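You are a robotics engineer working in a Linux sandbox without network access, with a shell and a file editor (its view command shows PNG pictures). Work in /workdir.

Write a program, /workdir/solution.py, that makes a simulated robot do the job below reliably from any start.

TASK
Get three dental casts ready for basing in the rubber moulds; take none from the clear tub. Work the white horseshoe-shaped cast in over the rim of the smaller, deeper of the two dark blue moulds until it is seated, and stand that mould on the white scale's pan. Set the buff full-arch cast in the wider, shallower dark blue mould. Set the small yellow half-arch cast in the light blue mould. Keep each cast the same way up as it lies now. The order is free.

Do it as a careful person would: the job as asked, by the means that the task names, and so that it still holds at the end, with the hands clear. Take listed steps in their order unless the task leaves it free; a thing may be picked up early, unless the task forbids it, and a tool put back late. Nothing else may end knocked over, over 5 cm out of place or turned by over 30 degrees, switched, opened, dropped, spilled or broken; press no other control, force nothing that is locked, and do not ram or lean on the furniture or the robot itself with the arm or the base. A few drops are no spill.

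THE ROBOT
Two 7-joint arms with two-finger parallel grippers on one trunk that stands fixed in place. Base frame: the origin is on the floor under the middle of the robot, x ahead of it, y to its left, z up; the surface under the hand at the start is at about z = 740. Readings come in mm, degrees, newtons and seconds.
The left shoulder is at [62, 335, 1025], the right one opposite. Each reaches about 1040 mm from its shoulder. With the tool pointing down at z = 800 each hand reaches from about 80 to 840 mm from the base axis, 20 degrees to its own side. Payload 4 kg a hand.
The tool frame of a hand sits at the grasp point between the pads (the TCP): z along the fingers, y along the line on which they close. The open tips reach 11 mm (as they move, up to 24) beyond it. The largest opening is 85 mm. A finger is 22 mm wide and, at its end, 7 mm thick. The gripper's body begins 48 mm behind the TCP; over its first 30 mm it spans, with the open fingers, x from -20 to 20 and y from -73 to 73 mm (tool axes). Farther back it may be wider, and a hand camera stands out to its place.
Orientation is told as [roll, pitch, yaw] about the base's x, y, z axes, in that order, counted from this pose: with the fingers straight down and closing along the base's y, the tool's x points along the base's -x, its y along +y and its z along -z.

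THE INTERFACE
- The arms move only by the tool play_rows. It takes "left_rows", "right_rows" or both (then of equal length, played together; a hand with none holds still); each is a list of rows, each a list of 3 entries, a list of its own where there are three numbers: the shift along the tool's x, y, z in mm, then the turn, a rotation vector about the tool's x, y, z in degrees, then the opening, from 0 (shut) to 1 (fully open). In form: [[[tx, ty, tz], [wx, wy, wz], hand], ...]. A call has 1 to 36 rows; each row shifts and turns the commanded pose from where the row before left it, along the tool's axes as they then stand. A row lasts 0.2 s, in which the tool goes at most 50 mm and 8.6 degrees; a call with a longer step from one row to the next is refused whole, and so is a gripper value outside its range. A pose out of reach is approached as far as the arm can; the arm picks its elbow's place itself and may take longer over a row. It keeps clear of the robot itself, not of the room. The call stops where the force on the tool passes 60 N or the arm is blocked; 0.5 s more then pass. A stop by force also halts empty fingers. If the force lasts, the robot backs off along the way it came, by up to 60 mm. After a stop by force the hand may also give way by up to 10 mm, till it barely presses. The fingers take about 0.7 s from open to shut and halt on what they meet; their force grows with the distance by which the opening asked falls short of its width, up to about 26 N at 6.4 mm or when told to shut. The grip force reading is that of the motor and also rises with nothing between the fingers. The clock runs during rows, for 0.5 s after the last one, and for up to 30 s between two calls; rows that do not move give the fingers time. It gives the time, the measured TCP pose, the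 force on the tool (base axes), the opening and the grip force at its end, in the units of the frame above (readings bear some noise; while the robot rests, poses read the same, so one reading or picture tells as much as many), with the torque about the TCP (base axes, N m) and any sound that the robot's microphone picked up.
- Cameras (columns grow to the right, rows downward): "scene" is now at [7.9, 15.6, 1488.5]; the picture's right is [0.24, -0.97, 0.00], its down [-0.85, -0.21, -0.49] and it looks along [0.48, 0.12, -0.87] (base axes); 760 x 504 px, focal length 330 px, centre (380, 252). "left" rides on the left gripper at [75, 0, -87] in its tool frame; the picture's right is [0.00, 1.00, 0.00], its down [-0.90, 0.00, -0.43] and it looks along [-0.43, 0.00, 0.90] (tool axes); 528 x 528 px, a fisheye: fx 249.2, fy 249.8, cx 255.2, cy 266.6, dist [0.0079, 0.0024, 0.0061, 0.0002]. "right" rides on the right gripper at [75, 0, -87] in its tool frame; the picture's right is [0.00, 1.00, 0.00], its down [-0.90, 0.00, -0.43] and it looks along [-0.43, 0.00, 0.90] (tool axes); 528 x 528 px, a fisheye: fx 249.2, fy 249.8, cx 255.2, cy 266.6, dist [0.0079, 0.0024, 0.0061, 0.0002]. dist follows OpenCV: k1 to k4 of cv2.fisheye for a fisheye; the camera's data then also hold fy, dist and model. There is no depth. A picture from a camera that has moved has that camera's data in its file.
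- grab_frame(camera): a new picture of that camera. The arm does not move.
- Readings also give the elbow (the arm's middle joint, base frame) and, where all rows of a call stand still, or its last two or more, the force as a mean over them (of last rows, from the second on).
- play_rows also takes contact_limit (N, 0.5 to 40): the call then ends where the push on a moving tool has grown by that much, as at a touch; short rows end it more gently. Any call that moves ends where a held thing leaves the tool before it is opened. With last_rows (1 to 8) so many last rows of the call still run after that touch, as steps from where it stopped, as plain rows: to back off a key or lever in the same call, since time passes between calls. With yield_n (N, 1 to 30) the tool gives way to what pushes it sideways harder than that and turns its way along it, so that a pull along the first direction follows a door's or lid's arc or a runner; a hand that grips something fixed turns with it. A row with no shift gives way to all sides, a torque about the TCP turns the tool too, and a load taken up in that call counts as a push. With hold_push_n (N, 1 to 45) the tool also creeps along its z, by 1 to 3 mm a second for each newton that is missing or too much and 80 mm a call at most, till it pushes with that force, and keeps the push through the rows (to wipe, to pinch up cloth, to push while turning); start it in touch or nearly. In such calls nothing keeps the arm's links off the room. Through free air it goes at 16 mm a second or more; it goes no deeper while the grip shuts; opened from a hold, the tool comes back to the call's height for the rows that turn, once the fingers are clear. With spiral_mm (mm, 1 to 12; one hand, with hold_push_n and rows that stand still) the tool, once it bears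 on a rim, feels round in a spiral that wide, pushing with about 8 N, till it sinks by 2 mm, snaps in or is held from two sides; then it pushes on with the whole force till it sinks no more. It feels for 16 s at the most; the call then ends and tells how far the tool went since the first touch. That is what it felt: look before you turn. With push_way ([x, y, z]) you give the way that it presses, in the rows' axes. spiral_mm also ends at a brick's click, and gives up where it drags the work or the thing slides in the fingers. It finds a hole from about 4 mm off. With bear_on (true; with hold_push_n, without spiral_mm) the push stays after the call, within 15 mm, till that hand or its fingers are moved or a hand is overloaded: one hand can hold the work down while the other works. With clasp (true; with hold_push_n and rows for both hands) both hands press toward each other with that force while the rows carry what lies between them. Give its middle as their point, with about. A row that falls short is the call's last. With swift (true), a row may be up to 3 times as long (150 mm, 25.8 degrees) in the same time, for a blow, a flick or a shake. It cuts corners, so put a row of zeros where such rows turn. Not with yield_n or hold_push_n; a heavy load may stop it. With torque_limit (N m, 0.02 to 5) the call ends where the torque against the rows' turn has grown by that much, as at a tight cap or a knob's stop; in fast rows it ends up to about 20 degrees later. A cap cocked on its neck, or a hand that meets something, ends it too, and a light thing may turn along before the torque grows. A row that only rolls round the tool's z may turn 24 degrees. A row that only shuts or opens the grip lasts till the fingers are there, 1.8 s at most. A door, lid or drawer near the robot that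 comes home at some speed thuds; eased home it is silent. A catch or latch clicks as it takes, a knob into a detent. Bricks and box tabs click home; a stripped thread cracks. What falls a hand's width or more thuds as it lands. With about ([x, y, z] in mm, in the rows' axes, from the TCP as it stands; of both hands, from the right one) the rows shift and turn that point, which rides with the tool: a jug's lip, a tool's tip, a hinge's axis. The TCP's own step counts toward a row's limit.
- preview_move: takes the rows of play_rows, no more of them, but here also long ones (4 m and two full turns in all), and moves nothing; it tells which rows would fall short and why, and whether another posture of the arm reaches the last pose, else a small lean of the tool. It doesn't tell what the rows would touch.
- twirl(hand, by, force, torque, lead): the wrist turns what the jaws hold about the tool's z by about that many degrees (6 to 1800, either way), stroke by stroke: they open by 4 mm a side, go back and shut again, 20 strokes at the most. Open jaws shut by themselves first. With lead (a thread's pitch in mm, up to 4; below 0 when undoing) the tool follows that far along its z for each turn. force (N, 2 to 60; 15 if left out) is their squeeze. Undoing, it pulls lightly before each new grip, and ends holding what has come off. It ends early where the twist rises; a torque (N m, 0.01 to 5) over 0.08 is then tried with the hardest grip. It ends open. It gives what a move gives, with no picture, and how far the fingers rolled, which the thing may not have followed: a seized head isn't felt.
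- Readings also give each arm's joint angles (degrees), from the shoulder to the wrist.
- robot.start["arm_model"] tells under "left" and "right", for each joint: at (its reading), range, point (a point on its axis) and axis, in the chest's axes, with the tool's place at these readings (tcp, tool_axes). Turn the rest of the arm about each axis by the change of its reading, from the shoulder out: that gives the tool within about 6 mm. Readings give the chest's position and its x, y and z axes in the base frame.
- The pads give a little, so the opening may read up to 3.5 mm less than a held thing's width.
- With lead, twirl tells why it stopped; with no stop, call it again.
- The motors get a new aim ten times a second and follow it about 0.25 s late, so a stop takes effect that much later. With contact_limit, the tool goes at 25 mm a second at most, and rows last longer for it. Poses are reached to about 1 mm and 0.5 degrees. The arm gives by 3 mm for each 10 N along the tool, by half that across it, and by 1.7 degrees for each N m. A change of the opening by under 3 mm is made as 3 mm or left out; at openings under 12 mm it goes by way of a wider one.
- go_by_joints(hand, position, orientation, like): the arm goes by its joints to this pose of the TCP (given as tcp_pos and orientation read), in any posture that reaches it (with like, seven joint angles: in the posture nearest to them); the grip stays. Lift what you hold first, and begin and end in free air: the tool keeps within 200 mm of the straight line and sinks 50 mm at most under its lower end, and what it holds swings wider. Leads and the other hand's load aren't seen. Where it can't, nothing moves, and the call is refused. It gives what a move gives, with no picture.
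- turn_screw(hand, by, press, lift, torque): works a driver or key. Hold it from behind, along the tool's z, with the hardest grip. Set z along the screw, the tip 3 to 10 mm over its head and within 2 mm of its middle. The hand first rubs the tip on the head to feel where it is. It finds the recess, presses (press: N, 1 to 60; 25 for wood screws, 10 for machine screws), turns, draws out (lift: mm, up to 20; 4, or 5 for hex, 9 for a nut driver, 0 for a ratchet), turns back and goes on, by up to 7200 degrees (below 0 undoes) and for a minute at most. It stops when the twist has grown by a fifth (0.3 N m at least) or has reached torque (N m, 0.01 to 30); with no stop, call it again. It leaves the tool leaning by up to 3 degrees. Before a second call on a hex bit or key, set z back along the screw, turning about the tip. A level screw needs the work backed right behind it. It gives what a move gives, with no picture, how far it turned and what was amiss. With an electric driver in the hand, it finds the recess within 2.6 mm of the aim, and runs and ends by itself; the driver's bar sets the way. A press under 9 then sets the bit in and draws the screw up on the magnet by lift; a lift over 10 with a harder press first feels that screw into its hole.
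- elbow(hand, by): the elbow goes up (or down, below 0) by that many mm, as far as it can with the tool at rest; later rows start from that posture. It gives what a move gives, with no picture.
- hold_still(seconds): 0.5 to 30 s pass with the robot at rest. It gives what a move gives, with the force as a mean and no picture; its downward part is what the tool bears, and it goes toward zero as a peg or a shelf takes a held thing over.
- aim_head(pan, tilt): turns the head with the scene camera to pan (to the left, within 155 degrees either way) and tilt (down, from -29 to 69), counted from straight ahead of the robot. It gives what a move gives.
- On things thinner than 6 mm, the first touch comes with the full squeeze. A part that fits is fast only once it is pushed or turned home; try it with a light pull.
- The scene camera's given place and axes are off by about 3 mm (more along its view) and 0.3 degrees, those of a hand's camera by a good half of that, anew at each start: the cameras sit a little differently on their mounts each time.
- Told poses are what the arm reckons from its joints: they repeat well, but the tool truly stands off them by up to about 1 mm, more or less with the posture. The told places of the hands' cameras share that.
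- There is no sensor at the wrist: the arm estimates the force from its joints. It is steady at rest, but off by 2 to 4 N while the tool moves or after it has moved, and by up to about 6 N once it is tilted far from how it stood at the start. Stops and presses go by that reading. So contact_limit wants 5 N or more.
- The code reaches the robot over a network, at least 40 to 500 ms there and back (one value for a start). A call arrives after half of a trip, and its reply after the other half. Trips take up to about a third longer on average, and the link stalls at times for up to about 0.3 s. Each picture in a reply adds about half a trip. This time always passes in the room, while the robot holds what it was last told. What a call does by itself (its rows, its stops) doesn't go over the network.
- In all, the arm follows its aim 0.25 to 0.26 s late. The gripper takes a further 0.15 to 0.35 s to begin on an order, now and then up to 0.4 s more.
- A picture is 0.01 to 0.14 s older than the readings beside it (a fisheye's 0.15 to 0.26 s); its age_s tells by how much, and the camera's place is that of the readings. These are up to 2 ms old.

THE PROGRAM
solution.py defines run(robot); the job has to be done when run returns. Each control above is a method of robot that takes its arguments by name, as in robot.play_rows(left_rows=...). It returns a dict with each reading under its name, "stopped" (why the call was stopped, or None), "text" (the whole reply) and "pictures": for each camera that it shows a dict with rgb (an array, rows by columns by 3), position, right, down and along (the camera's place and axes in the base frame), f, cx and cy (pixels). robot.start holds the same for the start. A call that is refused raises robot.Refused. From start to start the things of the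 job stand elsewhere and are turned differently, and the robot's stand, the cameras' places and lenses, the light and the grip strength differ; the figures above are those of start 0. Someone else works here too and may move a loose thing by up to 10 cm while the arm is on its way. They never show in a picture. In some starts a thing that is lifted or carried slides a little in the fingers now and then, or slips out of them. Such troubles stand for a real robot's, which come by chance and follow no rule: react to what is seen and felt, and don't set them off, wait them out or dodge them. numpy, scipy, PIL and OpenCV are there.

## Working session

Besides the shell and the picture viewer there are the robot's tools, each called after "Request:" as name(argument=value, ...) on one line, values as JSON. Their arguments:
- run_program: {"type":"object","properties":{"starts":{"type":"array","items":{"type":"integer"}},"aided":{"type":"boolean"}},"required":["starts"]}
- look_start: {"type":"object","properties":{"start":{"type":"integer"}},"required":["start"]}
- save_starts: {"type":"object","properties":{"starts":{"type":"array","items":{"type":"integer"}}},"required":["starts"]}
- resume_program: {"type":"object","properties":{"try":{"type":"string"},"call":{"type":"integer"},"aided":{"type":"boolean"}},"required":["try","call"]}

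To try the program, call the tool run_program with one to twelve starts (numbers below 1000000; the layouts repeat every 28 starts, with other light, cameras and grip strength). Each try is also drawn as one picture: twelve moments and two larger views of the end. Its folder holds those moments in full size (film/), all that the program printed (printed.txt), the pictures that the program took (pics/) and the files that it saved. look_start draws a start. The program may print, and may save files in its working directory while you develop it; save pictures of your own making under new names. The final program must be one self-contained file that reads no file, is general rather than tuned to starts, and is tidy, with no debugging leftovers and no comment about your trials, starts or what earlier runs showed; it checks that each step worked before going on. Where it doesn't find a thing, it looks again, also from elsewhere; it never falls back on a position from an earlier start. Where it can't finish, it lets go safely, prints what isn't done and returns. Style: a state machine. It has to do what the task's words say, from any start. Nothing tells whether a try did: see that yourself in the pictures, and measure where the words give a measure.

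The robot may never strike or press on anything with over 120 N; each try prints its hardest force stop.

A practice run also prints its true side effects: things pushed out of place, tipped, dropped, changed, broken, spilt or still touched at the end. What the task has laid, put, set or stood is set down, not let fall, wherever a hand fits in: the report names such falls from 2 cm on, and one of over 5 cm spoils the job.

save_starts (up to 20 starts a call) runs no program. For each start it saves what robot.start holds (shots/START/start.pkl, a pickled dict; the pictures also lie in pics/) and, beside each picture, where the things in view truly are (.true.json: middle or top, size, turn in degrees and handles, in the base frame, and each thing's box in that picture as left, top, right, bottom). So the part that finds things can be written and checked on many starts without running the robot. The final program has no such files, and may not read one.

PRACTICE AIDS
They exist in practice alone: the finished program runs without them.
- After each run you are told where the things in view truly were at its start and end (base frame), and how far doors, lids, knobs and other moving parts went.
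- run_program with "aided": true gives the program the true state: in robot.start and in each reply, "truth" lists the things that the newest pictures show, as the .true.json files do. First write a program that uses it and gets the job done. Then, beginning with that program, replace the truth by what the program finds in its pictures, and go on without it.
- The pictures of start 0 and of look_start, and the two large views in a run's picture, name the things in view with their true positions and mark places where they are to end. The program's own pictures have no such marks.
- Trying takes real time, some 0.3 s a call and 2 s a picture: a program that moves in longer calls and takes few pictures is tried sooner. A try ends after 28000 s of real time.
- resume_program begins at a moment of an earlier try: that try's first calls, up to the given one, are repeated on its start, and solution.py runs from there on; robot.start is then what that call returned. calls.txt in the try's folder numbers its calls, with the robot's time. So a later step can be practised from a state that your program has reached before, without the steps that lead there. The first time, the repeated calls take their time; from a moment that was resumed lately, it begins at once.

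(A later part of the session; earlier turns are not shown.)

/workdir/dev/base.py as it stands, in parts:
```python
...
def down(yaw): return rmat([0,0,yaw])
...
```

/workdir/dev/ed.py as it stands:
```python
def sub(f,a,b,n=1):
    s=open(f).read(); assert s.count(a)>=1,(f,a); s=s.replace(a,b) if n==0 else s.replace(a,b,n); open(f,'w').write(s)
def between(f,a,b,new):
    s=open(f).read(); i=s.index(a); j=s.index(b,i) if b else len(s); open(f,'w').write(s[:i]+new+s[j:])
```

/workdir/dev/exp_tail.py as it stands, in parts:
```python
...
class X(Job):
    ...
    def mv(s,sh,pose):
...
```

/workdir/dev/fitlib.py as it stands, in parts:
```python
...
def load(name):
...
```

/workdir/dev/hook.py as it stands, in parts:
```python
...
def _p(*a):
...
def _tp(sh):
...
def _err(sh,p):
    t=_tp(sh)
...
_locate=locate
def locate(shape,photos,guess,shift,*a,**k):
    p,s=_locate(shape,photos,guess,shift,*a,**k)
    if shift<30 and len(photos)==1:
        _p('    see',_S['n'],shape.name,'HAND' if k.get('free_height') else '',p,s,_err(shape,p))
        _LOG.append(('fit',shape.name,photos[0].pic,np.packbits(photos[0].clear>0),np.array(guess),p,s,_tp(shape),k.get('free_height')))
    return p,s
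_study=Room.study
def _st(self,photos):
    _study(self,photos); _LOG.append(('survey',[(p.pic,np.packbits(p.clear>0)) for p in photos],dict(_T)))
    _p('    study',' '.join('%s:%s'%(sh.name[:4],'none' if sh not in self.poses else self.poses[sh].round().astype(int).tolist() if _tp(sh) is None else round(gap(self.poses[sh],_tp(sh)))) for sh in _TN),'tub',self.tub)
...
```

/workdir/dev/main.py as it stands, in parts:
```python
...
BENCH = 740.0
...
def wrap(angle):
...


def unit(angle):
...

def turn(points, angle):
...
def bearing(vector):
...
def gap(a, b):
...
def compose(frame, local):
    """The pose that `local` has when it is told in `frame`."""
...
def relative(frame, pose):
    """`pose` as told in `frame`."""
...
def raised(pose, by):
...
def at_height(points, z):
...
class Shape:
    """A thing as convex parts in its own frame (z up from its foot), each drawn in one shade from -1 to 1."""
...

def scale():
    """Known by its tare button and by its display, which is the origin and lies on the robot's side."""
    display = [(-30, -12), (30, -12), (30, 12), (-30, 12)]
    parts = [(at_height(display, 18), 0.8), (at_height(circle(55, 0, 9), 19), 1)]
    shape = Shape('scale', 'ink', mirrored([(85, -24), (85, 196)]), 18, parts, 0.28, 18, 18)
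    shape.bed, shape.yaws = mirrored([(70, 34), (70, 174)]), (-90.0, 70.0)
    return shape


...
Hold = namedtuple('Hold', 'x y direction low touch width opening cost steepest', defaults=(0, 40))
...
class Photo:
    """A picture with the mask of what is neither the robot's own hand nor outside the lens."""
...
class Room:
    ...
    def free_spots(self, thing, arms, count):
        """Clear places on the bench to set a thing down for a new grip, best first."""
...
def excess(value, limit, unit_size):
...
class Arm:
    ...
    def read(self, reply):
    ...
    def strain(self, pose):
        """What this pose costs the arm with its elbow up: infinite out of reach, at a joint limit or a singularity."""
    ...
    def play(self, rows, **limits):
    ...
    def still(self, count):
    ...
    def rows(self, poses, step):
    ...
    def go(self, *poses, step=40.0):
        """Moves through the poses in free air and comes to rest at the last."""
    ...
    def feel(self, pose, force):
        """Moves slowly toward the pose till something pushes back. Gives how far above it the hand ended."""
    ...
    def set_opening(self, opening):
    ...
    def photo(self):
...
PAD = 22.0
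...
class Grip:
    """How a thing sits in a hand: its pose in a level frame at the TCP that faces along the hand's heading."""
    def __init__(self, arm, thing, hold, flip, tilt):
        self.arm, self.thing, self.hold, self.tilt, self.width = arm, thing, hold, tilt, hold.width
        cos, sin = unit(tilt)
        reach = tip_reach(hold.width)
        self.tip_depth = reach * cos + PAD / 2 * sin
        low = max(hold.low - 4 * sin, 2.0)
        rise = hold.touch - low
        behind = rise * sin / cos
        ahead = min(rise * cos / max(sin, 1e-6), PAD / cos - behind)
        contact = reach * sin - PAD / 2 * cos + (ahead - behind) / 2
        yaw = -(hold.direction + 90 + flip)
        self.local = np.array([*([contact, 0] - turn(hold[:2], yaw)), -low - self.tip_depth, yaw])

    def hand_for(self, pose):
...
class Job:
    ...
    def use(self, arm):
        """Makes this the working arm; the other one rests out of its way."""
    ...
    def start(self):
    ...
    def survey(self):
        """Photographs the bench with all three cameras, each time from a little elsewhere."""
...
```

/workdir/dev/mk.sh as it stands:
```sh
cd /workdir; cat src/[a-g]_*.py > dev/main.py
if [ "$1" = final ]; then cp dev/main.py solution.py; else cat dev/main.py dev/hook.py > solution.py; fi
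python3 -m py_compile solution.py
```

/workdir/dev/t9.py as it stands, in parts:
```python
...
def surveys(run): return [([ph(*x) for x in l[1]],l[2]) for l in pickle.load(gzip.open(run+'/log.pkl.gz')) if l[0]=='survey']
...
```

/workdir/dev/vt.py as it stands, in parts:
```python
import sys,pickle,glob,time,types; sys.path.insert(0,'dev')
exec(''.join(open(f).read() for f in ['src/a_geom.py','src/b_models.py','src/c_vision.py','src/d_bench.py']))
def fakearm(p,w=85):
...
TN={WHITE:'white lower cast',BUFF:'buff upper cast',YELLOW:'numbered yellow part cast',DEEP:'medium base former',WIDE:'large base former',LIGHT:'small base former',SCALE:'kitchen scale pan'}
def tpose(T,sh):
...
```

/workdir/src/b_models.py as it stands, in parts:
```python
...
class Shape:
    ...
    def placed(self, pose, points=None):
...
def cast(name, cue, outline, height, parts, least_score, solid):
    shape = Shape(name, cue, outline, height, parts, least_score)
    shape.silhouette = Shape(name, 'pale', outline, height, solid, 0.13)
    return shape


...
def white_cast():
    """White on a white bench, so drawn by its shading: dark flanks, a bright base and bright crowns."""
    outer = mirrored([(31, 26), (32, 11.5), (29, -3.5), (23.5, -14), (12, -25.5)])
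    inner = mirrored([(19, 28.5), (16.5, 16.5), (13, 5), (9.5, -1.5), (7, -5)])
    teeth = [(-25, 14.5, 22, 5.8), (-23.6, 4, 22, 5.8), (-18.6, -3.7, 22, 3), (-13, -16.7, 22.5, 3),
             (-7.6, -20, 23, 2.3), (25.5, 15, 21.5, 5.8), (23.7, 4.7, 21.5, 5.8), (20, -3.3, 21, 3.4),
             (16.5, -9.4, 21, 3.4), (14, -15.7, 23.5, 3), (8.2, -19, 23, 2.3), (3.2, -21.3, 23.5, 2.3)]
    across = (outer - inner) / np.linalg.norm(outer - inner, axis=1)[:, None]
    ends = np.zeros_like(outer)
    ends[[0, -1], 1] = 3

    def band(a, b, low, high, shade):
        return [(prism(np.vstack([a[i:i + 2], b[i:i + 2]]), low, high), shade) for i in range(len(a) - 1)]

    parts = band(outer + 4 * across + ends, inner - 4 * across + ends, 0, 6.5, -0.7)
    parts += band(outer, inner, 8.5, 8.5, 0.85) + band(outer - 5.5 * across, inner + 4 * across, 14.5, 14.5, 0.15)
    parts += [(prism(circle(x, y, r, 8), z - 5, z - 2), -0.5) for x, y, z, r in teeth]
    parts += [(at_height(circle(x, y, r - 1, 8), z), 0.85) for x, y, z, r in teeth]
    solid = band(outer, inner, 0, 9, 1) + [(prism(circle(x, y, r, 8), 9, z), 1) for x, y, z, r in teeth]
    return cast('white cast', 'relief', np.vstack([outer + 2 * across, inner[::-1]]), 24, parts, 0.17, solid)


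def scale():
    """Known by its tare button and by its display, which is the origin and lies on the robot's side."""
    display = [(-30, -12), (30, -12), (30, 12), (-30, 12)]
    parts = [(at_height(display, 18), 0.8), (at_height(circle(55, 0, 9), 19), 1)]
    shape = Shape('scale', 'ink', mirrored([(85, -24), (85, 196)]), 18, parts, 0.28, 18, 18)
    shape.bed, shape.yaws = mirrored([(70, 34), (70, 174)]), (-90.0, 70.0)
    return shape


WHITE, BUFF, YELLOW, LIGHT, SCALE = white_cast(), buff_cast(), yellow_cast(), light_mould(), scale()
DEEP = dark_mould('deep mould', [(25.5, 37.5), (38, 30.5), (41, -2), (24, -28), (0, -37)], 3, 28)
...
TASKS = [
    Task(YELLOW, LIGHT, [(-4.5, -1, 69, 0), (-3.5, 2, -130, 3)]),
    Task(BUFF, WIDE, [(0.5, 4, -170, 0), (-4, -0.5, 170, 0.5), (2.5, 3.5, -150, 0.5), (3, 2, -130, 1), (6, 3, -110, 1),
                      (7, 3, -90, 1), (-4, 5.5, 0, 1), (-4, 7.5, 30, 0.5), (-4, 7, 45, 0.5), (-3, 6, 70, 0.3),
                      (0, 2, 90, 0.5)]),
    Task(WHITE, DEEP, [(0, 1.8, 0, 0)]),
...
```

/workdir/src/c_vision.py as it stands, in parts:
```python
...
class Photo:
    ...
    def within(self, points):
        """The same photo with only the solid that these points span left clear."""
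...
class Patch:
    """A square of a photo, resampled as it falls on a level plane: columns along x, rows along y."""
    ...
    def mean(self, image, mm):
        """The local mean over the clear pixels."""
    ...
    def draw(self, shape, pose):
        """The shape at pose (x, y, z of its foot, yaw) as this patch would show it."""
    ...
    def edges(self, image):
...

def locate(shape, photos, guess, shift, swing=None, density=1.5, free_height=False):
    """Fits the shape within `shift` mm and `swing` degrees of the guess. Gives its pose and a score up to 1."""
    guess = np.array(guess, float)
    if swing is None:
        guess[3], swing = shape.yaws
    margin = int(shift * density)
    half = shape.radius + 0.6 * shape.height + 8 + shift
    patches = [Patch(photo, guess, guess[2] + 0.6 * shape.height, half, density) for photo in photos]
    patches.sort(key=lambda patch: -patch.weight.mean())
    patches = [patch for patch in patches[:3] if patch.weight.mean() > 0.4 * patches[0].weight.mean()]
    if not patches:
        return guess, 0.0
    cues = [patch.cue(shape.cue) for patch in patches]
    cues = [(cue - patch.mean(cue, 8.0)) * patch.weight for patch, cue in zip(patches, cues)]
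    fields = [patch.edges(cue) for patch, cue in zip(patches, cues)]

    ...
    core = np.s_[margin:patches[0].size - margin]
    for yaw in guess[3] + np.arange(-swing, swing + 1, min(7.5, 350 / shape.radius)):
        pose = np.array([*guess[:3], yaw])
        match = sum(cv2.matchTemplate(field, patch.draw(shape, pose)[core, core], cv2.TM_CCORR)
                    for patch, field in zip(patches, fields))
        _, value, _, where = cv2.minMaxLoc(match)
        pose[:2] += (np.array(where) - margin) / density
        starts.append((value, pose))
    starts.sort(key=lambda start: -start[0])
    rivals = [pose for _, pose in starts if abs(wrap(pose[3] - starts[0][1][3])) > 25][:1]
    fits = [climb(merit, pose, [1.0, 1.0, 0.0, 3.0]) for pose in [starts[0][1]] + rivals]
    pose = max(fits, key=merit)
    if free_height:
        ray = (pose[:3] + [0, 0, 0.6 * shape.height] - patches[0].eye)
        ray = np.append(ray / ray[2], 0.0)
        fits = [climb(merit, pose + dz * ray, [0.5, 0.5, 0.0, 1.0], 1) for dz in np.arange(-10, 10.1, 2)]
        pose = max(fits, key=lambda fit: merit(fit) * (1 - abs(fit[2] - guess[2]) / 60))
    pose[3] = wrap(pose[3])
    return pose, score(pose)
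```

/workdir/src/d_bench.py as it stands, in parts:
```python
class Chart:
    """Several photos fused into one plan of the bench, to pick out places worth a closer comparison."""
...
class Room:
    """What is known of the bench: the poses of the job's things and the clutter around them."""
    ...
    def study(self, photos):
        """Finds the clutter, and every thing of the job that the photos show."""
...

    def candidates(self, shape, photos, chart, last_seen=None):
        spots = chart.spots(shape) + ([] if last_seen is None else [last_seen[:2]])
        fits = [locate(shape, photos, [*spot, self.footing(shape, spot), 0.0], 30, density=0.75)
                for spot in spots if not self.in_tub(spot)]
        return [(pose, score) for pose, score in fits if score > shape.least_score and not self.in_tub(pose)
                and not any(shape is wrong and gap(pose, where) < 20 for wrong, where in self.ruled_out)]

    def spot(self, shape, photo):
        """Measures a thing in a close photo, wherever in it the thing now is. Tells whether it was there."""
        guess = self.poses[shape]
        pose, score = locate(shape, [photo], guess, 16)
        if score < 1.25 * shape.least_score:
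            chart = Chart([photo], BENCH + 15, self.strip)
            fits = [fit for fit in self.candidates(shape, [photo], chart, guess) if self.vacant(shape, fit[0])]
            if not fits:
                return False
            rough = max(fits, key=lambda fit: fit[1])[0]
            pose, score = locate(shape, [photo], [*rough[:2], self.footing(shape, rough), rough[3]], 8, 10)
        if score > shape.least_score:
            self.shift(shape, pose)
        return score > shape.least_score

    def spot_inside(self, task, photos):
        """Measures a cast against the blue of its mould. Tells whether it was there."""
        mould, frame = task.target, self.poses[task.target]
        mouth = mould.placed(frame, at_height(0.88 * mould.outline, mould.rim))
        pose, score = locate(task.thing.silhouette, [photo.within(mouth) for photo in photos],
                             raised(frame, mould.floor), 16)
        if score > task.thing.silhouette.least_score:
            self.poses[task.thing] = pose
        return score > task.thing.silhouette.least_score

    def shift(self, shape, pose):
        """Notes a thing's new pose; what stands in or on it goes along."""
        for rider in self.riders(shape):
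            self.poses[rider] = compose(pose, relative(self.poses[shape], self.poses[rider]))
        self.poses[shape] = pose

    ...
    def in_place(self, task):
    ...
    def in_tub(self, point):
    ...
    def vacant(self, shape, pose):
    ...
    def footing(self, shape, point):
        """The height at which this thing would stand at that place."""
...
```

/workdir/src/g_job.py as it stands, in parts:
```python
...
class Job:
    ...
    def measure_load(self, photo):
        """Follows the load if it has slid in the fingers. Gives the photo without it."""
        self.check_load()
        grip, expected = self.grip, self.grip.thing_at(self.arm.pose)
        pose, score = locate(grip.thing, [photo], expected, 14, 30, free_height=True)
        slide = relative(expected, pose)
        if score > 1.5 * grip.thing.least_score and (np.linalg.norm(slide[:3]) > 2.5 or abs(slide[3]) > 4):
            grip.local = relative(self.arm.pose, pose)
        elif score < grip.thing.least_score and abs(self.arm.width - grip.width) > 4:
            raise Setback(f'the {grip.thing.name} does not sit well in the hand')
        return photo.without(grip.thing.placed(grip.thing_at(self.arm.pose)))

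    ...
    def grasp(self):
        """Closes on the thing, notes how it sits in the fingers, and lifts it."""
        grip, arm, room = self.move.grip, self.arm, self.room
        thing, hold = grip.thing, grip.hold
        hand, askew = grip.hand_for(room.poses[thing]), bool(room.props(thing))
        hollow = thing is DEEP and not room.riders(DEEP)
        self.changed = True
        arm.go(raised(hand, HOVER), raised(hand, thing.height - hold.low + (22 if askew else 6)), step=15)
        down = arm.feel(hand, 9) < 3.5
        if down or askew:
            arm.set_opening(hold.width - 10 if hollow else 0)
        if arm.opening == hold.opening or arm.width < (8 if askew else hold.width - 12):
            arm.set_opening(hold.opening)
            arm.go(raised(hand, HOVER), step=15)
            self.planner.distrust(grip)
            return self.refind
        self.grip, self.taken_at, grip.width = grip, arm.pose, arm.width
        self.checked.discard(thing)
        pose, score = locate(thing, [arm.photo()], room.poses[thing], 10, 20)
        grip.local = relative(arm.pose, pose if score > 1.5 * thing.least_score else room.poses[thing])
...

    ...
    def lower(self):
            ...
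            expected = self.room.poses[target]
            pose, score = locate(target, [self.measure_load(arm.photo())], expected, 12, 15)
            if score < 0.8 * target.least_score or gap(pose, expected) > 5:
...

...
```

```bash
cd /workdir && python3 - <<'E'
exec(open('dev/ed.py').read())
f='src/c_vision.py'
sub(f,'''def locate(shape, photos,''','''def best_views(shape, photos, pose):
    """The photos, three at most, that show a thing at this place most sharply."""
    z = pose[2] + 0.6 * shape.height
    views = [(float(Patch(photo, pose, z, shape.radius + 15, 0.2).weight.mean()), photo) for photo in photos]
    views.sort(key=lambda view: -view[0])
    return [photo for weight, photo in views[:3] if weight > 0.4 * views[0][0]]


def locate(shape, photo,''')
between(f,"    patches = [Patch(photo, guess, guess[2] + 0.6","    starts.sort(key",'''    patch = Patch(photo, guess, guess[2] + 0.6 * shape.height, half, density)
    cue = patch.cue(shape.cue)
    cue = (cue - patch.mean(cue, 8.0)) * patch.weight
    field = patch.edges(cue)

    def merit(pose):
        return float(np.vdot(patch.draw(shape, pose), field))

    starts = []
    core = np.s_[margin:patch.size - margin]
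    for yaw in guess[3] + np.arange(-swing, swing + 1, min(7.5, 350 / shape.radius)):
        pose = np.array([*guess[:3], yaw])
        _, value, _, where = cv2.minMaxLoc(cv2.matchTemplate(field, patch.draw(shape, pose)[core, core], cv2.TM_CCORR))
        pose[:2] += (np.array(where) - margin) / density
        starts.append((value, pose))
''')
sub(f,"- patches[0].eye)","- patch.eye)")
sub(f,"""    return pose, score(pose)
""","""    drawn = patch.edges(patch.draw(shape, pose))
    seen = max(np.vdot(np.abs(drawn), patch.weight), 0.4 * np.abs(drawn).sum() * patch.weight.max(), 1e-6)
    return pose, float(np.vdot(drawn, cue) / seen)


def identify(shape, photos, guess, shift, density=1.0):
    """Fits the shape in the photo that shows it best, and scores it there and in the next best."""
    views = best_views(shape, photos, guess)
    fits = [locate(shape, photo, guess, shift, density=density) for photo in views[:2]]
    pose, score = max(fits, key=lambda fit: fit[1], default=(np.array(guess, float), 0.0))
    if score > shape.least_score and len(views) > 1:
        score = np.mean(sorted(locate(shape, photo, pose, 8, 5)[1] for photo in views)[-2:])
    return pose, score
""")
f='src/d_bench.py'
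between(f,"    def candidates(self","    def shift(self",'''    def candidates(self, shape, photos, chart, last_seen=None):
        spots = chart.spots(shape) + ([] if last_seen is None else [last_seen[:2]])
        fits = [identify(shape, photos, [*spot, self.footing(shape, spot), 0.0], 30, 0.75)
                for spot in spots if not self.in_tub(spot)]
        return [(pose, score) for pose, score in fits if score > SURE * shape.least_score and not self.in_tub(pose)
                and not any(shape is wrong and gap(pose, where) < 20 for wrong, where in self.ruled_out)]

    def spot(self, shape, photo):
        """Measures a thing in a close photo, also if it has been moved a little. Tells whether it was there."""
        guess = self.poses[shape]
        pose, score = locate(shape, photo, guess, 16)
        if score < SURE * shape.least_score:
            fits = [fit for fit in self.candidates(shape, [photo], Chart([photo], BENCH + 15, self.strip), guess)
                    if self.vacant(shape, fit[0]) and gap(fit[0], guess) < 135]
            if not fits:
                return False
            rough = max(fits, key=lambda fit: fit[1])[0]
            pose, score = locate(shape, photo, [*rough[:2], self.footing(shape, rough), rough[3]], 8, 10)
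        if score > shape.least_score:
            self.shift(shape, pose)
        return score > shape.least_score

    def spot_inside(self, task, photos):
        """Measures a cast against the blue of its mould. Tells whether it was there."""
        mould, frame = task.target, self.poses[task.target]
        mouth = mould.placed(frame, at_height(0.88 * mould.outline, mould.rim))
        pose, score = identify(task.thing.silhouette, [photo.within(mouth) for photo in photos],
                               raised(frame, mould.floor), 16, 1.5)
        if score > task.thing.silhouette.least_score:
            self.poses[task.thing] = pose
        return score > task.thing.silhouette.least_score

''')
sub('src/b_models.py',"WHITE, BUFF, YELLOW, LIGHT, SCALE =","SURE = 1.3      # a score this many times a shape's least one leaves no doubt\nWHITE, BUFF, YELLOW, LIGHT, SCALE =")
sub('src/b_models.py',"18, parts, 0.28, 18, 18)","18, parts, 0.32, 18, 18)")
sub('src/b_models.py',"24, parts, 0.17, solid)","24, parts, 0.18, solid)")
f='src/g_job.py'
sub(f,"locate(grip.thing, [photo],","locate(grip.thing, photo,")
sub(f,"locate(thing, [arm.photo()],","locate(thing, arm.photo(),")
sub(f,"locate(target, [self.measure_load(arm.photo())],","locate(target, self.measure_load(arm.photo()),")
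f='dev/hook.py'
between(f,"def locate(shape,photos","_study=",'''def locate(shape,photo,guess,shift,*a,**k):
    p,s=_locate(shape,photo,guess,shift,*a,**k)
    if shift<30 and not _S.get('quiet'):
        _p('    see',_S['n'],shape.name,'HAND' if k.get('free_height') else '',p,s,_err(shape,p))
        _LOG.append(('fit',shape.name,photo.pic,np.packbits(photo.clear>0),np.array(guess),p,s,_tp(shape),k.get('free_height')))
    return p,s
''')
sub(f,"    _study(self,photos); _LOG","    _S['quiet']=1; _study(self,photos); _S['quiet']=0; _LOG")
E
sh dev/mk.sh
cat > dev/t10.py <<'E'
exec(open('dev/t9.py').read().split("if __name__")[0])
_id=identify; F=[]
def identify(sh,*a,**k):
    r=_id(sh,*a,**k); F.append((sh,*r)); return r
for run in sys.argv[1:]:
    S=surveys(run)
    for k in (0,-1):
        P,T=S[k]; r=Room(); F.clear(); t0=time.time(); r.study(P); out=[]
        for sh in TN:
            t=tpose(T,sh); f=[x for x in F if x[0].name==sh.name]
            good=max([s for _,p,s in f if gap(p,t)<15],default=-1); bad=max([s for _,p,s in f if gap(p,t)>=15 and not r.in_tub(p)],default=0)
            e=(gap(r.poses[sh],t),abs(wrap(r.poses[sh][3]-t[3]))) if sh in r.poses else (99,99)
            out.append('%s %.2f/%.2f%s'%(sh.name[:2],good,bad,' ERR%d,%d'%e if e[0]>8 or e[1]>10 else ''))
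        print(run[5:],k,' '.join(out),'in',[int(r.in_place(t)) for t in TASKS],'%.0fs'%(time.time()-t0),flush=True)
E
(python3 dev/t10.py runs/020_start{4,5,6,10,17,19} > /tmp/a1 &  python3 dev/t10.py runs/020_start{23,24,26} runs/019_start{0,3,13,15} > /tmp/a2; wait); cat /tmp/a1 /tmp/a2
```

```text
  File "<stdin>", line 30
    ""","""    drawn = patch.edges(patch.draw(shape, pose))
        ^^^^^^^^^^^^^^^^^^^^^^^^^^^^^^^^^^^^^^^^^^^^^^^^^^^
SyntaxError: invalid syntax. Perhaps you forgot a comma?
Traceback (most recent call last):
Traceback (most recent call last):
  File "/workdir/dev/t10.py", line 2, in <module>
    _id=identify; F=[]
        ^^^^^^^^
NameError: name 'identify' is not defined
  File "/workdir/dev/t10.py", line 2, in <module>
    _id=identify; F=[]
        ^^^^^^^^
NameError: name 'identify' is not defined
```

```bash
cd /workdir && python3 - <<'E'
exec(open('dev/ed.py').read())
f='src/c_vision.py'
sub(f,'''def locate(shape, photos,''','''def best_views(shape, photos, pose):
    """The photos, three at most, that show a thing at this place most sharply."""
    z = pose[2] + 0.6 * shape.height
    views = [(float(Patch(photo, pose, z, shape.radius + 15, 0.2).weight.mean()), photo) for photo in photos]
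    views.sort(key=lambda view: -view[0])
    return [photo for weight, photo in views[:3] if weight > 0.4 * views[0][0]]


def locate(shape, photo,''')
between(f,"    patches = [Patch(photo, guess, guess[2] + 0.6","    starts.sort(key",'''    patch = Patch(photo, guess, guess[2] + 0.6 * shape.height, half, density)
    cue = patch.cue(shape.cue)
    cue = (cue - patch.mean(cue, 8.0)) * patch.weight
    field = patch.edges(cue)

    def merit(pose):
        return float(np.vdot(patch.draw(shape, pose), field))

    starts = []
    core = np.s_[margin:patch.size - margin]
    for yaw in guess[3] + np.arange(-swing, swing + 1, min(7.5, 350 / shape.radius)):
        pose = np.array([*guess[:3], yaw])
        _, value, _, where = cv2.minMaxLoc(cv2.matchTemplate(field, patch.draw(shape, pose)[core, core], cv2.TM_CCORR))
        pose[:2] += (np.array(where) - margin) / density
        starts.append((value, pose))
''')
sub(f,"- patches[0].eye)","- patch.eye)")
sub(f,"    return pose, score(pose)\n",'''    drawn = patch.edges(patch.draw(shape, pose))
    seen = max(np.vdot(np.abs(drawn), patch.weight), 0.4 * np.abs(drawn).sum() * patch.weight.max(), 1e-6)
    return pose, float(np.vdot(drawn, cue) / seen)


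def identify(shape, photos, guess, shift, density=1.0):
    """Fits the shape in the photo that shows it best, and scores it there and in the next best."""
    views = best_views(shape, photos, guess)
    fits = [locate(shape, photo, guess, shift, density=density) for photo in views[:2]]
    pose, score = max(fits, key=lambda fit: fit[1], default=(np.array(guess, float), 0.0))
    if score > shape.least_score and len(views) > 1:
        score = np.mean(sorted(locate(shape, photo, pose, 8, 5)[1] for photo in views)[-2:])
    return pose, score
''')
f='src/d_bench.py'
between(f,"    def candidates(self","    def shift(self",'''    def candidates(self, shape, photos, chart, last_seen=None):
        spots = chart.spots(shape) + ([] if last_seen is None else [last_seen[:2]])
        fits = [identify(shape, photos, [*spot, self.footing(shape, spot), 0.0], 30, 0.75)
                for spot in spots if not self.in_tub(spot)]
        return [(pose, score) for pose, score in fits if score > SURE * shape.least_score and not self.in_tub(pose)
                and not any(shape is wrong and gap(pose, where) < 20 for wrong, where in self.ruled_out)]

    def spot(self, shape, photo):
        """Measures a thing in a close photo, also if it has been moved a little. Tells whether it was there."""
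        guess = self.poses[shape]
        pose, score = locate(shape, photo, guess, 16)
        if score < SURE * shape.least_score:
            fits = [fit for fit in self.candidates(shape, [photo], Chart([photo], BENCH + 15, self.strip), guess)
                    if self.vacant(shape, fit[0]) and gap(fit[0], guess) < 135]
            if not fits:
                return False
            rough = max(fits, key=lambda fit: fit[1])[0]
            pose, score = locate(shape, photo, [*rough[:2], self.footing(shape, rough), rough[3]], 8, 10)
        if score > shape.least_score:
            self.shift(shape, pose)
        return score > shape.least_score

    def spot_inside(self, task, photos):
        """Measures a cast against the blue of its mould. Tells whether it was there."""
        mould, frame = task.target, self.poses[task.target]
        mouth = mould.placed(frame, at_height(0.88 * mould.outline, mould.rim))
        pose, score = identify(task.thing.silhouette, [photo.within(mouth) for photo in photos],
                               raised(frame, mould.floor), 16, 1.5)
        if score > task.thing.silhouette.least_score:
            self.poses[task.thing] = pose
        return score > task.thing.silhouette.least_score

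''')
sub('src/b_models.py',"WHITE, BUFF, YELLOW, LIGHT, SCALE =","SURE = 1.3      # a score this many times a shape's least one leaves no doubt\nWHITE, BUFF, YELLOW, LIGHT, SCALE =")
sub('src/b_models.py',"18, parts, 0.28, 18, 18)","18, parts, 0.32, 18, 18)")
sub('src/b_models.py',"24, parts, 0.17, solid)","24, parts, 0.18, solid)")
f='src/g_job.py'
sub(f,"locate(grip.thing, [photo],","locate(grip.thing, photo,")
sub(f,"locate(thing, [arm.photo()],","locate(thing, arm.photo(),")
sub(f,"locate(target, [self.measure_load(arm.photo())],","locate(target, self.measure_load(arm.photo()),")
f='dev/hook.py'
between(f,"def locate(shape,photos","_study=",'''def locate(shape,photo,guess,shift,*a,**k):
    p,s=_locate(shape,photo,guess,shift,*a,**k)
    if shift<30 and not _S.get('quiet'):
        _p('    see',_S['n'],shape.name,'HAND' if k.get('free_height') else '',p,s,_err(shape,p))
        _LOG.append(('fit',shape.name,photo.pic,np.packbits(photo.clear>0),np.array(guess),p,s,_tp(shape),k.get('free_height')))
    return p,s
''')
sub(f,"    _study(self,photos); _LOG","    _S['quiet']=1; _study(self,photos); _S['quiet']=0; _LOG")
E
sh dev/mk.sh
export OMP_NUM_THREADS=1 OPENBLAS_NUM_THREADS=1
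(python3 dev/t10.py runs/020_start{4,5,6,10,17,19} > /tmp/a1 &  python3 dev/t10.py runs/020_start{23,24,26} runs/019_start{0,3,13,15} > /tmp/a2; wait); cat /tmp/a1 /tmp/a2
```

```text
020_start4 0 wh 0.39/0.18 bu 0.42/0.21 ye 0.50/0.25 de 0.59/0.41 wi 0.59/0.28 li 0.56/0.33 sc 0.65/0.23 in [0, 0, 0, 0] 9s
020_start4 -1 wh 0.35/0.00 ERR10,0 bu 0.48/0.00 ye 0.55/0.00 de 0.55/0.47 ERR8,0 wi 0.60/0.28 li 0.61/0.33 sc 0.64/0.24 in [1, 1, 1, 1] 6s
020_start5 0 wh 0.41/0.17 bu 0.37/0.21 ye 0.52/0.24 de 0.61/0.27 wi 0.63/0.25 li 0.52/0.28 sc 0.68/0.22 in [0, 0, 0, 0] 8s
020_start5 -1 wh 0.44/0.00 bu 0.56/0.00 ye 0.53/0.00 de 0.66/0.31 wi 0.64/0.29 li 0.63/0.30 sc 0.60/0.23 in [1, 1, 1, 1] 7s
020_start6 0 wh 0.45/0.15 bu 0.45/0.22 ye 0.55/0.24 de 0.56/0.37 wi 0.66/0.28 li 0.56/0.29 sc 0.64/0.25 in [0, 0, 0, 0] 8s
020_start6 -1 wh 0.34/0.00 bu 0.60/0.00 ye 0.49/0.00 de 0.61/0.41 wi 0.65/0.30 li 0.62/0.30 sc 0.62/0.24 in [1, 1, 0, 1] 6s
020_start10 0 wh 0.42/0.18 bu 0.39/0.22 ye 0.48/0.25 de 0.58/0.27 wi 0.56/0.26 li 0.60/0.29 sc 0.65/0.28 in [0, 0, 0, 0] 8s
020_start10 -1 wh 0.41/0.00 bu 0.55/0.00 ye 0.55/0.00 de 0.66/0.29 wi 0.57/0.27 li 0.65/0.29 sc 0.59/0.24 in [0, 1, 1, 1] 6s
020_start17 0 wh 0.37/0.18 bu 0.47/0.20 ye 0.49/0.27 de 0.58/0.29 wi 0.58/0.28 li 0.66/0.27 sc 0.64/0.24 in [0, 0, 0, 0] 8s
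020_start17 -1 wh 0.47/0.00 bu 0.58/0.00 ye 0.49/0.00 de 0.57/0.38 wi 0.60/0.34 li 0.67/0.33 sc 0.57/0.21 in [1, 1, 0, 1] 6s
020_start19 0 wh 0.35/0.18 bu 0.47/0.21 ye 0.55/0.24 de 0.61/0.30 wi 0.65/0.24 li 0.58/0.30 sc 0.66/0.23 in [0, 0, 0, 0] 9s
020_start19 -1 wh 0.42/0.00 bu 0.65/0.00 ye 0.57/0.00 de 0.64/0.32 wi 0.66/0.33 li 0.63/0.29 sc 0.65/0.23 in [1, 1, 1, 1] 6s
020_start23 0 wh 0.45/0.16 bu 0.46/0.23 ye 0.54/0.25 de 0.58/0.27 wi 0.62/0.31 li 0.59/0.28 sc 0.62/0.30 in [0, 0, 0, 0] 9s
020_start23 -1 wh 0.39/0.00 bu 0.55/0.00 ye 0.55/0.00 de 0.59/0.30 wi 0.59/0.30 li 0.64/0.28 sc 0.60/0.26 in [1, 1, 0, 1] 6s
020_start24 0 wh 0.36/0.18 bu 0.39/0.22 ye 0.56/0.23 de 0.66/0.37 wi 0.65/0.28 li 0.58/0.30 sc 0.66/0.27 in [0, 0, 0, 0] 9s
020_start24 -1 wh 0.29/0.00 bu 0.62/0.00 ye 0.49/0.00 ERR9,0 de 0.65/0.36 wi 0.65/0.28 li 0.65/0.30 sc 0.66/0.24 in [1, 1, 1, 1] 7s
020_start26 0 wh 0.42/0.17 bu 0.38/0.24 ye 0.52/0.22 de 0.59/0.29 wi 0.62/0.28 li 0.61/0.27 sc 0.63/0.36 in [0, 0, 0, 0] 8s
020_start26 -1 wh 0.32/0.00 bu 0.62/0.00 ye 0.48/0.00 de 0.59/0.28 wi 0.65/0.30 li 0.64/0.29 sc 0.63/0.26 in [1, 1, 1, 1] 6s
019_start0 0 wh 0.35/0.17 bu 0.47/0.23 ye 0.48/0.23 de 0.58/0.30 wi 0.63/0.30 li 0.60/0.27 sc 0.62/0.25 in [0, 0, 0, 0] 8s
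019_start0 -1 wh 0.40/0.00 bu 0.54/0.00 ye 0.62/0.00 de 0.63/0.30 wi 0.63/0.30 li 0.64/0.29 sc 0.62/0.31 in [1, 1, 1, 1] 6s
019_start3 0 wh 0.38/0.19 bu 0.46/0.21 ye 0.49/0.22 de 0.60/0.28 wi 0.61/0.26 li 0.64/0.26 sc 0.66/0.24 in [0, 0, 0, 0] 8s
019_start3 -1 wh 0.40/0.00 bu 0.62/0.00 ye 0.57/0.00 de 0.69/0.32 wi 0.64/0.29 li 0.68/0.31 sc 0.66/0.23 in [1, 1, 1, 1] 6s
019_start13 0 wh 0.35/0.17 bu 0.43/0.22 ye 0.49/0.24 de 0.60/0.30 wi 0.62/0.29 li 0.63/0.28 sc 0.64/0.27 in [0, 0, 0, 0] 8s
019_start13 -1 wh 0.47/0.00 bu 0.57/0.00 ye 0.65/0.00 de 0.61/0.37 wi 0.62/0.30 li 0.69/0.29 sc 0.65/0.23 in [1, 1, 1, 1] 6s
019_start15 0 wh 0.46/0.17 bu 0.46/0.22 ye 0.56/0.22 de 0.55/0.31 wi 0.59/0.26 li 0.57/0.28 sc 0.59/0.28 ERR9,0 in [0, 0, 0, 0] 8s
019_start15 -1 wh 0.35/0.00 bu 0.62/0.00 ye 0.58/0.00 de 0.59/0.37 wi 0.63/0.26 li 0.61/0.31 sc 0.66/0.29 in [0, 1, 1, 1] 6s
```

```bash
cd /workdir && python3 - <<'E'
exec(open('dev/ed.py').read())
f='src/c_vision.py'
between(f,"def identify(",None,'''def identify(shape, photos, guess):
    """Looks for the shape around the guess in the photos that show that place best, and averages what they tell."""
    views = best_views(shape, photos, guess)
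    fits = [locate(shape, photo, guess, 30, density=0.75) for photo in views[:2]]
    pose, score = max(fits, key=lambda fit: fit[1], default=(np.array(guess, float), 0.0))
    if score < shape.least_score or len(views) == 1:
        return pose, score
    fits = sorted((locate(shape, photo, pose, 10, 5) for photo in views), key=lambda fit: -fit[1])
    offsets = [relative(pose, fit) for fit, score in fits if score >= 0.7 * fits[0][1]] or [np.zeros(4)]
    return compose(pose, np.mean(offsets, 0)), (fits[0][1] + fits[1][1]) / 2
''')
f='src/d_bench.py'
sub(f,"""        fits = [identify(shape, photos, [*spot, self.footing(shape, spot), 0.0], 30, 0.75)
                for spot in spots if not self.in_tub(spot)]""","""        fits = [identify(shape, photos, [*spot, self.footing(shape, spot), 0.0])
                for spot in spots if not self.in_tub(spot)]""")
between(f,"    def spot_inside(","    def shift(self",'''    def spot_inside(self, task, photos):
        """Measures a cast against the blue of its mould. Tells whether it was there."""
        mould, silhouette = task.target, task.thing.silhouette
        for photo in best_views(mould, photos, self.poses[mould])[:2]:
            frame, _ = locate(mould, photo, self.poses[mould], 10, 5)
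            mouth = mould.placed(frame, at_height(0.88 * mould.outline, mould.rim))
            pose, score = locate(silhouette, photo.within(mouth), raised(frame, mould.floor), 16)
            if score > silhouette.least_score:
                self.poses[task.thing] = compose(self.poses[mould], relative(frame, pose))
                return True
        return False

''')
sub('src/b_models.py',"solid, 0.13)","solid, 0.18)")
sub('dev/t10.py',"for run in sys.argv[1:]:","""_lo=locate
def locate(sh,*a,**k):
    r=_lo(sh,*a,**k)
    if sh.cue=='pale': G.append('%s%.2f'%(sh.name[0],r[1]))
    return r
G=[]
for run in sys.argv[1:]:""")
sub('dev/t10.py',"F.clear();","F.clear(); G.clear();")
sub('dev/t10.py',"print(run[5:],k,' '.join(out),","print(run[5:],k,' '.join(o for o in out if 'ERR' in o),*G,")
sub('dev/t10.py',"e[0]>8","e[0]>6")
E
sh dev/mk.sh
export OMP_NUM_THREADS=1 OPENBLAS_NUM_THREADS=1
(python3 dev/t10.py runs/020_start{4,5,6,10,17,19} > /tmp/a1 &  python3 dev/t10.py runs/020_start{23,24,26} runs/019_start{0,3,13,15} > /tmp/a2; wait); cat /tmp/a1 /tmp/a2
```

```text
020_start4 0  y0.04 y0.00 b0.00 b0.01 w0.00 w0.01 in [0, 0, 0, 0] 9s
020_start4 -1  y0.45 b0.70 w0.33 in [1, 1, 1, 1] 6s
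020_start5 0  y0.04 y0.04 b0.00 b0.00 w0.04 w0.01 in [0, 0, 0, 0] 8s
020_start5 -1  y0.59 b0.60 w0.32 in [1, 1, 1, 1] 6s
020_start6 0  y0.01 y0.00 b0.00 b0.00 w0.00 w0.00 in [0, 0, 0, 0] 9s
020_start6 -1 ye -1.00/0.00 ERR7,147 y0.42 b0.71 w0.30 in [0, 1, 1, 1] 6s
020_start10 0  y0.00 y0.03 b0.00 b0.00 w0.11 w0.00 in [0, 0, 0, 0] 8s
020_start10 -1  y0.44 b0.60 w0.35 in [1, 1, 1, 1] 6s
020_start17 0  y0.00 y0.00 b0.00 b0.00 w0.00 w0.02 in [0, 0, 0, 0] 9s
020_start17 -1  y0.67 b0.57 w0.29 in [1, 1, 1, 1] 6s
020_start19 0  y0.04 y0.00 b0.00 b0.00 w0.00 w0.00 in [0, 0, 0, 0] 9s
020_start19 -1  y0.53 b0.68 w0.40 in [1, 1, 1, 1] 6s
020_start23 0  y0.02 y0.01 b0.00 b0.00 w0.02 w0.01 in [0, 0, 0, 0] 9s
020_start23 -1  y0.57 b0.61 w0.28 in [1, 1, 1, 1] 6s
020_start24 0  y0.03 y0.00 b0.00 b0.00 w0.00 w0.00 in [0, 0, 0, 0] 9s
020_start24 -1  y0.54 b0.65 w0.25 in [1, 1, 1, 1] 6s
020_start26 0  y0.00 y0.00 b0.00 b0.00 w0.09 w0.00 in [0, 0, 0, 0] 8s
020_start26 -1  y0.58 b0.69 w0.32 in [1, 1, 1, 1] 6s
019_start0 0  y0.00 y0.00 b0.00 b0.06 w0.03 w0.00 in [0, 0, 0, 0] 8s
019_start0 -1  y0.63 b0.48 w0.46 in [1, 1, 1, 1] 6s
019_start3 0  y0.00 y0.00 b0.00 b0.00 w0.00 w0.04 in [0, 0, 0, 0] 9s
019_start3 -1  y0.67 b0.58 w0.35 in [1, 1, 1, 1] 6s
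019_start13 0  y0.00 y0.00 b0.00 b0.00 w0.03 w0.00 in [0, 0, 0, 0] 8s
019_start13 -1  y0.43 b0.65 w0.52 in [1, 1, 1, 1] 6s
019_start15 0  y0.00 y0.01 b0.00 b0.00 w0.02 w0.00 in [0, 0, 0, 0] 8s
019_start15 -1  y0.50 b0.65 w0.35 in [1, 1, 1, 1] 6s
```

```bash
cd /workdir && cat dev/exp5.py | head -30; python3 - <<'E'
import json
for t in json.load(open('shots/15/pics/000_left.true.json'))['things']:
    if 'part cast' in t['name']: print(t)
E
python3 - <<'E'
exec(open('dev/ed.py').read())
f='src/f_plan.py'
sub(f,"""        cos, sin = unit(tilt)
        reach""","""        cos, sin = unit(abs(tilt))
        reach""")
sub(f,"contact = reach * sin - PAD / 2 * cos + (ahead - behind) / 2","contact = np.copysign(1, tilt) * (reach * sin - PAD / 2 * cos + (ahead - behind) / 2)")
f='src/b_models.py'
sub(f,"def scale():",'''def overturned(shape, roll):
    """The cast as it lies when it has rolled by this angle about its length, its +x side going down."""
    points = shape.points.copy()
    points[:, ::2] = turn(points[:, ::2], -roll)
    offset = np.array([(points[:, 0].min() + points[:, 0].max()) / 2, 0, points[:, 2].min()])
    points -= offset
    outline = cv2.convexHull(points[:, :2].astype(np.float32))[:, 0]
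    lying = Shape(f'overturned {shape.name}', shape.cue, outline, points[:, 2].max(),
                  [(points[part], shade) for part, shade in shape.parts], shape.least_score)
    lying.roll, lying.offset = roll, offset
    return lying


def scale():''')
E
sh dev/mk.sh
cat > dev/exp6.py <<'E'

import pickle,gzip
SH=[YELLOW]+[overturned(YELLOW,r) for r in (157,85,-105)]; YELLOW.roll=0; YELLOW.offset=np.zeros(3)
def ends(sh):
    a,b=[np.array([*turn([x,5],-sh.roll),y])[[0,2,1]]-sh.offset for x,y in ((2,32),(11,-31.5))]
    m=(a+b)/2; return Hold(m[0],m[1],bearing(a-b),2.5,max(m[2],5),64,82)
DATA=[]
def look(s,arm,near,tag,views=((0,0),)):
    arm.set_opening(82)
    for hd,tilt in views:
        arm.go(np.array([near[0],near[1],805,hd,tilt]),step=25)
        r=s.robot.grab_frame(camera=arm.side); ph=Photo(r['pictures'][arm.side],arm)
        t=[t for t in r['truth'] if t['name']==TN[YELLOW]][0]
        fits=[locate(sh,ph,[*t['centre'][:2],740,0],16) for sh in SH]
        DATA.append((ph.pic,np.packbits(ph.clear>0),t)); P(tag,'tilt',t['tilt'],'yaw',t['yaw'],'z',t['centre'][2],'scores',[round(f[1],2) for f in fits],'yaws',[round(f[0][3]) for f in fits])
    k=0 if t['tilt']<30 else 1 if t['tilt']>135 else 2 if fits[2][1]>fits[3][1] else 3
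    return SH[k],fits[k][0]
def swing(s,arm,sh,pose,by,spot):
    # change roll by `by`
    opts=[]
    for flip,t0 in itertools.product((0,180),(-35,-25,-15,0,18,30,40)):
        g=Grip(arm,sh,ends(sh),flip,t0); h=g.hand_for(pose); t1=t0-by*np.sign(np.cos(np.radians(h[3]-pose[3])))
        if not -36<=t1<=76: continue
        for hd in range(-180,180,15):
            e=np.array([*spot,762,hd,t1]); opts.append((arm.strain(h)+arm.strain(e)+abs(t0)/30+excess(t1,60,8)+abs(wrap(hd-h[3]))/200,h,e))
    c,h,e=min(opts,key=lambda o:o[0]); P('swing',sh.roll,by,'cost',c,h,e)
    if c>25: return False
    arm.go(raised(h,40),step=25); arm.go(raised(h,22),step=12); l=arm.feel(h,9); arm.set_opening(0); w=arm.width
    st=arm.play(arm.rows([raised(h,30),raised(e,30)],15)+arm.still(1))
    t=[t for t in s.robot.grab_frame(camera=arm.side)['truth'] if t['name']==TN[YELLOW]]
    l2=arm.feel(raised(e,-20),7); P('   left',l,'w',w,arm.width,st,'in hand',t and t[0]['tilt'],'tcp z',arm.tcp[2],'j',np.array(arm.joints).round())
    arm.set_opening(82); arm.go(raised(arm.pose,45),step=15); return True
def run(robot):
    s=X(robot); s.start(); s.survey(); arm=s.arms[0]; s.use(arm)
    spot=s.room.free_spots(YELLOW,[arm],1)[0]; P('spot',spot); az=bearing(np.array(spot)-arm.shoulder[:2])
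    s.mv(YELLOW,np.array([*spot,740,az+90])); s.use(arm); V=((az,0),(az+70,15))
    try:
        sh,pose=look(s,arm,spot,'up',V)
        for by in (108,-100,-108,100,108,-75,-60,82,-60,108,-90,-60):
            if (sh.roll!=0 and np.sign(by)==np.sign(sh.roll)) or (sh.roll==0 and by in(-100,100,-75,-60,-90)): P('skip',by); continue
            if not swing(s,arm,sh,pose,by,spot): continue
            sh,pose=look(s,arm,spot,'after %d'%by,V)
    finally: pickle.dump(DATA,gzip.open('data.pkl.gz','wb',3))
E
cat dev/main.py dev/exp_tail.py dev/exp6.py > solution.py; python3 -m py_compile solution.py
```

```text
def run(robot):
    s=X(robot); s.start(); s.survey(); L,R=s.arms
    H=lambda x,y,d,lo,to,w:Hold(x,y,d,lo,to,w,min(w+21,85),0)
    HOLDS[BUFF]=[H(-2,-5,22,2.5,5,56)]; HOLDS[YELLOW]=[H(-1,2,0,2.5,5,33)]
    def series(sh,holds,spot,cases,tilt=0):
      for hold in holds:
        res=[]
        for flip in (0,180):
            yaw=wrap(45-(hold.direction+90+flip)) if tilt else wrap(-hold.direction)
            for lat,dz in cases:
                try:
                    if gap(s.room.poses[sh],spot)>30 or abs(wrap(s.room.poses[sh][3]-yaw))>(25 if tilt else 50): s.mv(sh,np.array([*spot,BENCH,yaw]))
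                    r=s.trial2(sh,hold,flip,lat,dz,tilt,R if tilt else L)
                    v=eval(r[r.index('['):r.index(']')+1]) if '[' in r else None
                    res.append(r if v is None else 'LOST' if 'LOST' in r else 'ok' if max(map(abs,v))<=2 else r)
                except Setback as e:
                    res.append('setback'); s.grip=None; s.arm.set_opening(85); s.arm.go(raised(s.arm.pose,40)); s.room.poses[sh]=s.truth(sh)[0]
        P(sh.name[:4],list(hold[:4]),tilt,' | '.join(res))
    C=[(-3,0),(0,1),(3,0)]
    B=[H(0,-11,5,2.5,5,59),H(-2,-5,22,2.5,5,56),H(-3,-2,42,2.5,5,56),H(8.5,-3.5,130,12.5,18,63.5),H(4,-9,150,11.5,18,65),H(2,-16,-14,14,19,60)]
    S=(645,300)
    B+=[H(-4.5,1,60,2.5,5,54),H(-4,-1,22,13,20,52)]
    def safe(sh,xy):
        try: s.mv(sh,np.array([*xy,BENCH,s.room.poses[sh][3]]))
        except Setback as e:
            P('setback'); s.grip=None; s.arm.set_opening(85); s.arm.go(raised(s.arm.pose,40)); s.room.poses[sh]=s.truth(sh)[0]
    series(BUFF,B,S,[(-3,0),(3,0.7)])
    series(BUFF,B[:6],S,[(0,0.5)],28)
    safe(BUFF,(760,290))
    series(YELLOW,[H(-1,2,0,2.5,5,33)],S,C)
{'name': 'numbered yellow part cast', 'centre': [549.0, 258.0, 751.0], 'size': [36.0, 65.0, 22.0], 'yaw': 97.0, 'tilt': 0, 'foot_top_z': [740.0, 762.0], 'box': [163, 221, 191, 262]}
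```

Request:
run_program(starts=[0], aided=true)

```text
start 0: the program ran to its end; ended at 258 s after 130 calls; force stops 0; side effects: none; picture: runs/021_start0/film.png
truly, at the start (base frame, mm): white lower cast middle [528.0, 259.0, 752.0], turned -88.0 degrees; medium base former middle [535.0, 158.0, 754.0], turned 111.0 degrees; kitchen scale pan top [558.0, -200.0, 758.0], turned -90.0 degrees; buff upper cast middle [623.0, 306.0, 754.0], turned -78.0 degrees; large base former middle [735.0, -20.0, 750.0], turned 105.0 degrees; numbered yellow part cast middle [418.0, 309.0, 751.0], turned -46.0 degrees; small base former middle [372.0, 29.0, 756.0], turned 99.0 degrees; blue impression tray middle [601.0, 472.0, 782.0], turned 139.0 degrees; white cast scrap middle [542.0, 456.0, 767.0], turned -66.0 degrees; yellow cast scrap middle [591.0, 495.0, 784.0], turned -157.0 degrees; yellow cast scrap middle [577.0, 446.0, 774.0], turned -121.0 degrees; yellow cast scrap middle [595.0, 424.0, 778.0], turned -130.0 degrees; yellow cast scrap middle [572.0, 494.0, 772.0], turned -146.0 degrees; buff cast scrap middle [573.0, 467.0, 765.0], turned -144.0 degrees; clear tub middle [603.0, 466.0, 774.0], turned -147.0 degrees; green putty bite block middle [567.0, 482.0, 754.0], turned -147.0 degrees
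truly, at the end (base frame, mm): white lower cast middle [528.0, 259.0, 752.0], turned -88.0 degrees; medium base former middle [535.0, 158.0, 754.0], turned 111.0 degrees; kitchen scale pan top [558.0, -200.0, 758.0], turned -90.0 degrees; buff upper cast middle [623.0, 306.0, 754.0], turned -78.0 degrees; large base former middle [735.0, -20.0, 750.0], turned 105.0 degrees; numbered yellow part cast middle [581.0, -16.0, 751.0], turned 50.0 degrees; small base former middle [372.0, 29.0, 756.0], turned 99.0 degrees; kitchen scale middle [540.0, -200.0, 749.0], turned -90.0 degrees; pumice jar lid middle [740.0, 90.0, 811.0], turned -90.0 degrees; pumice jar middle [740.0, 90.0, 777.0], turned -90.0 degrees; kitchen scale tare button middle [454.0, -255.0, 759.0], slid to -0.0 (shut 0.0, open 2.0); bench brush middle [730.0, -350.0, 779.0], turned -80.0 degrees
truly, parts that move: collet ring turns from 0 (shut) to 60 (open) degrees: 0 at the start, 0 to 0 on the way, 0 at the end; kitchen scale tare button slides from 0 (shut) to 2 (open) mm: -0 at the start, -0 to -0 on the way, -0 at the end
```

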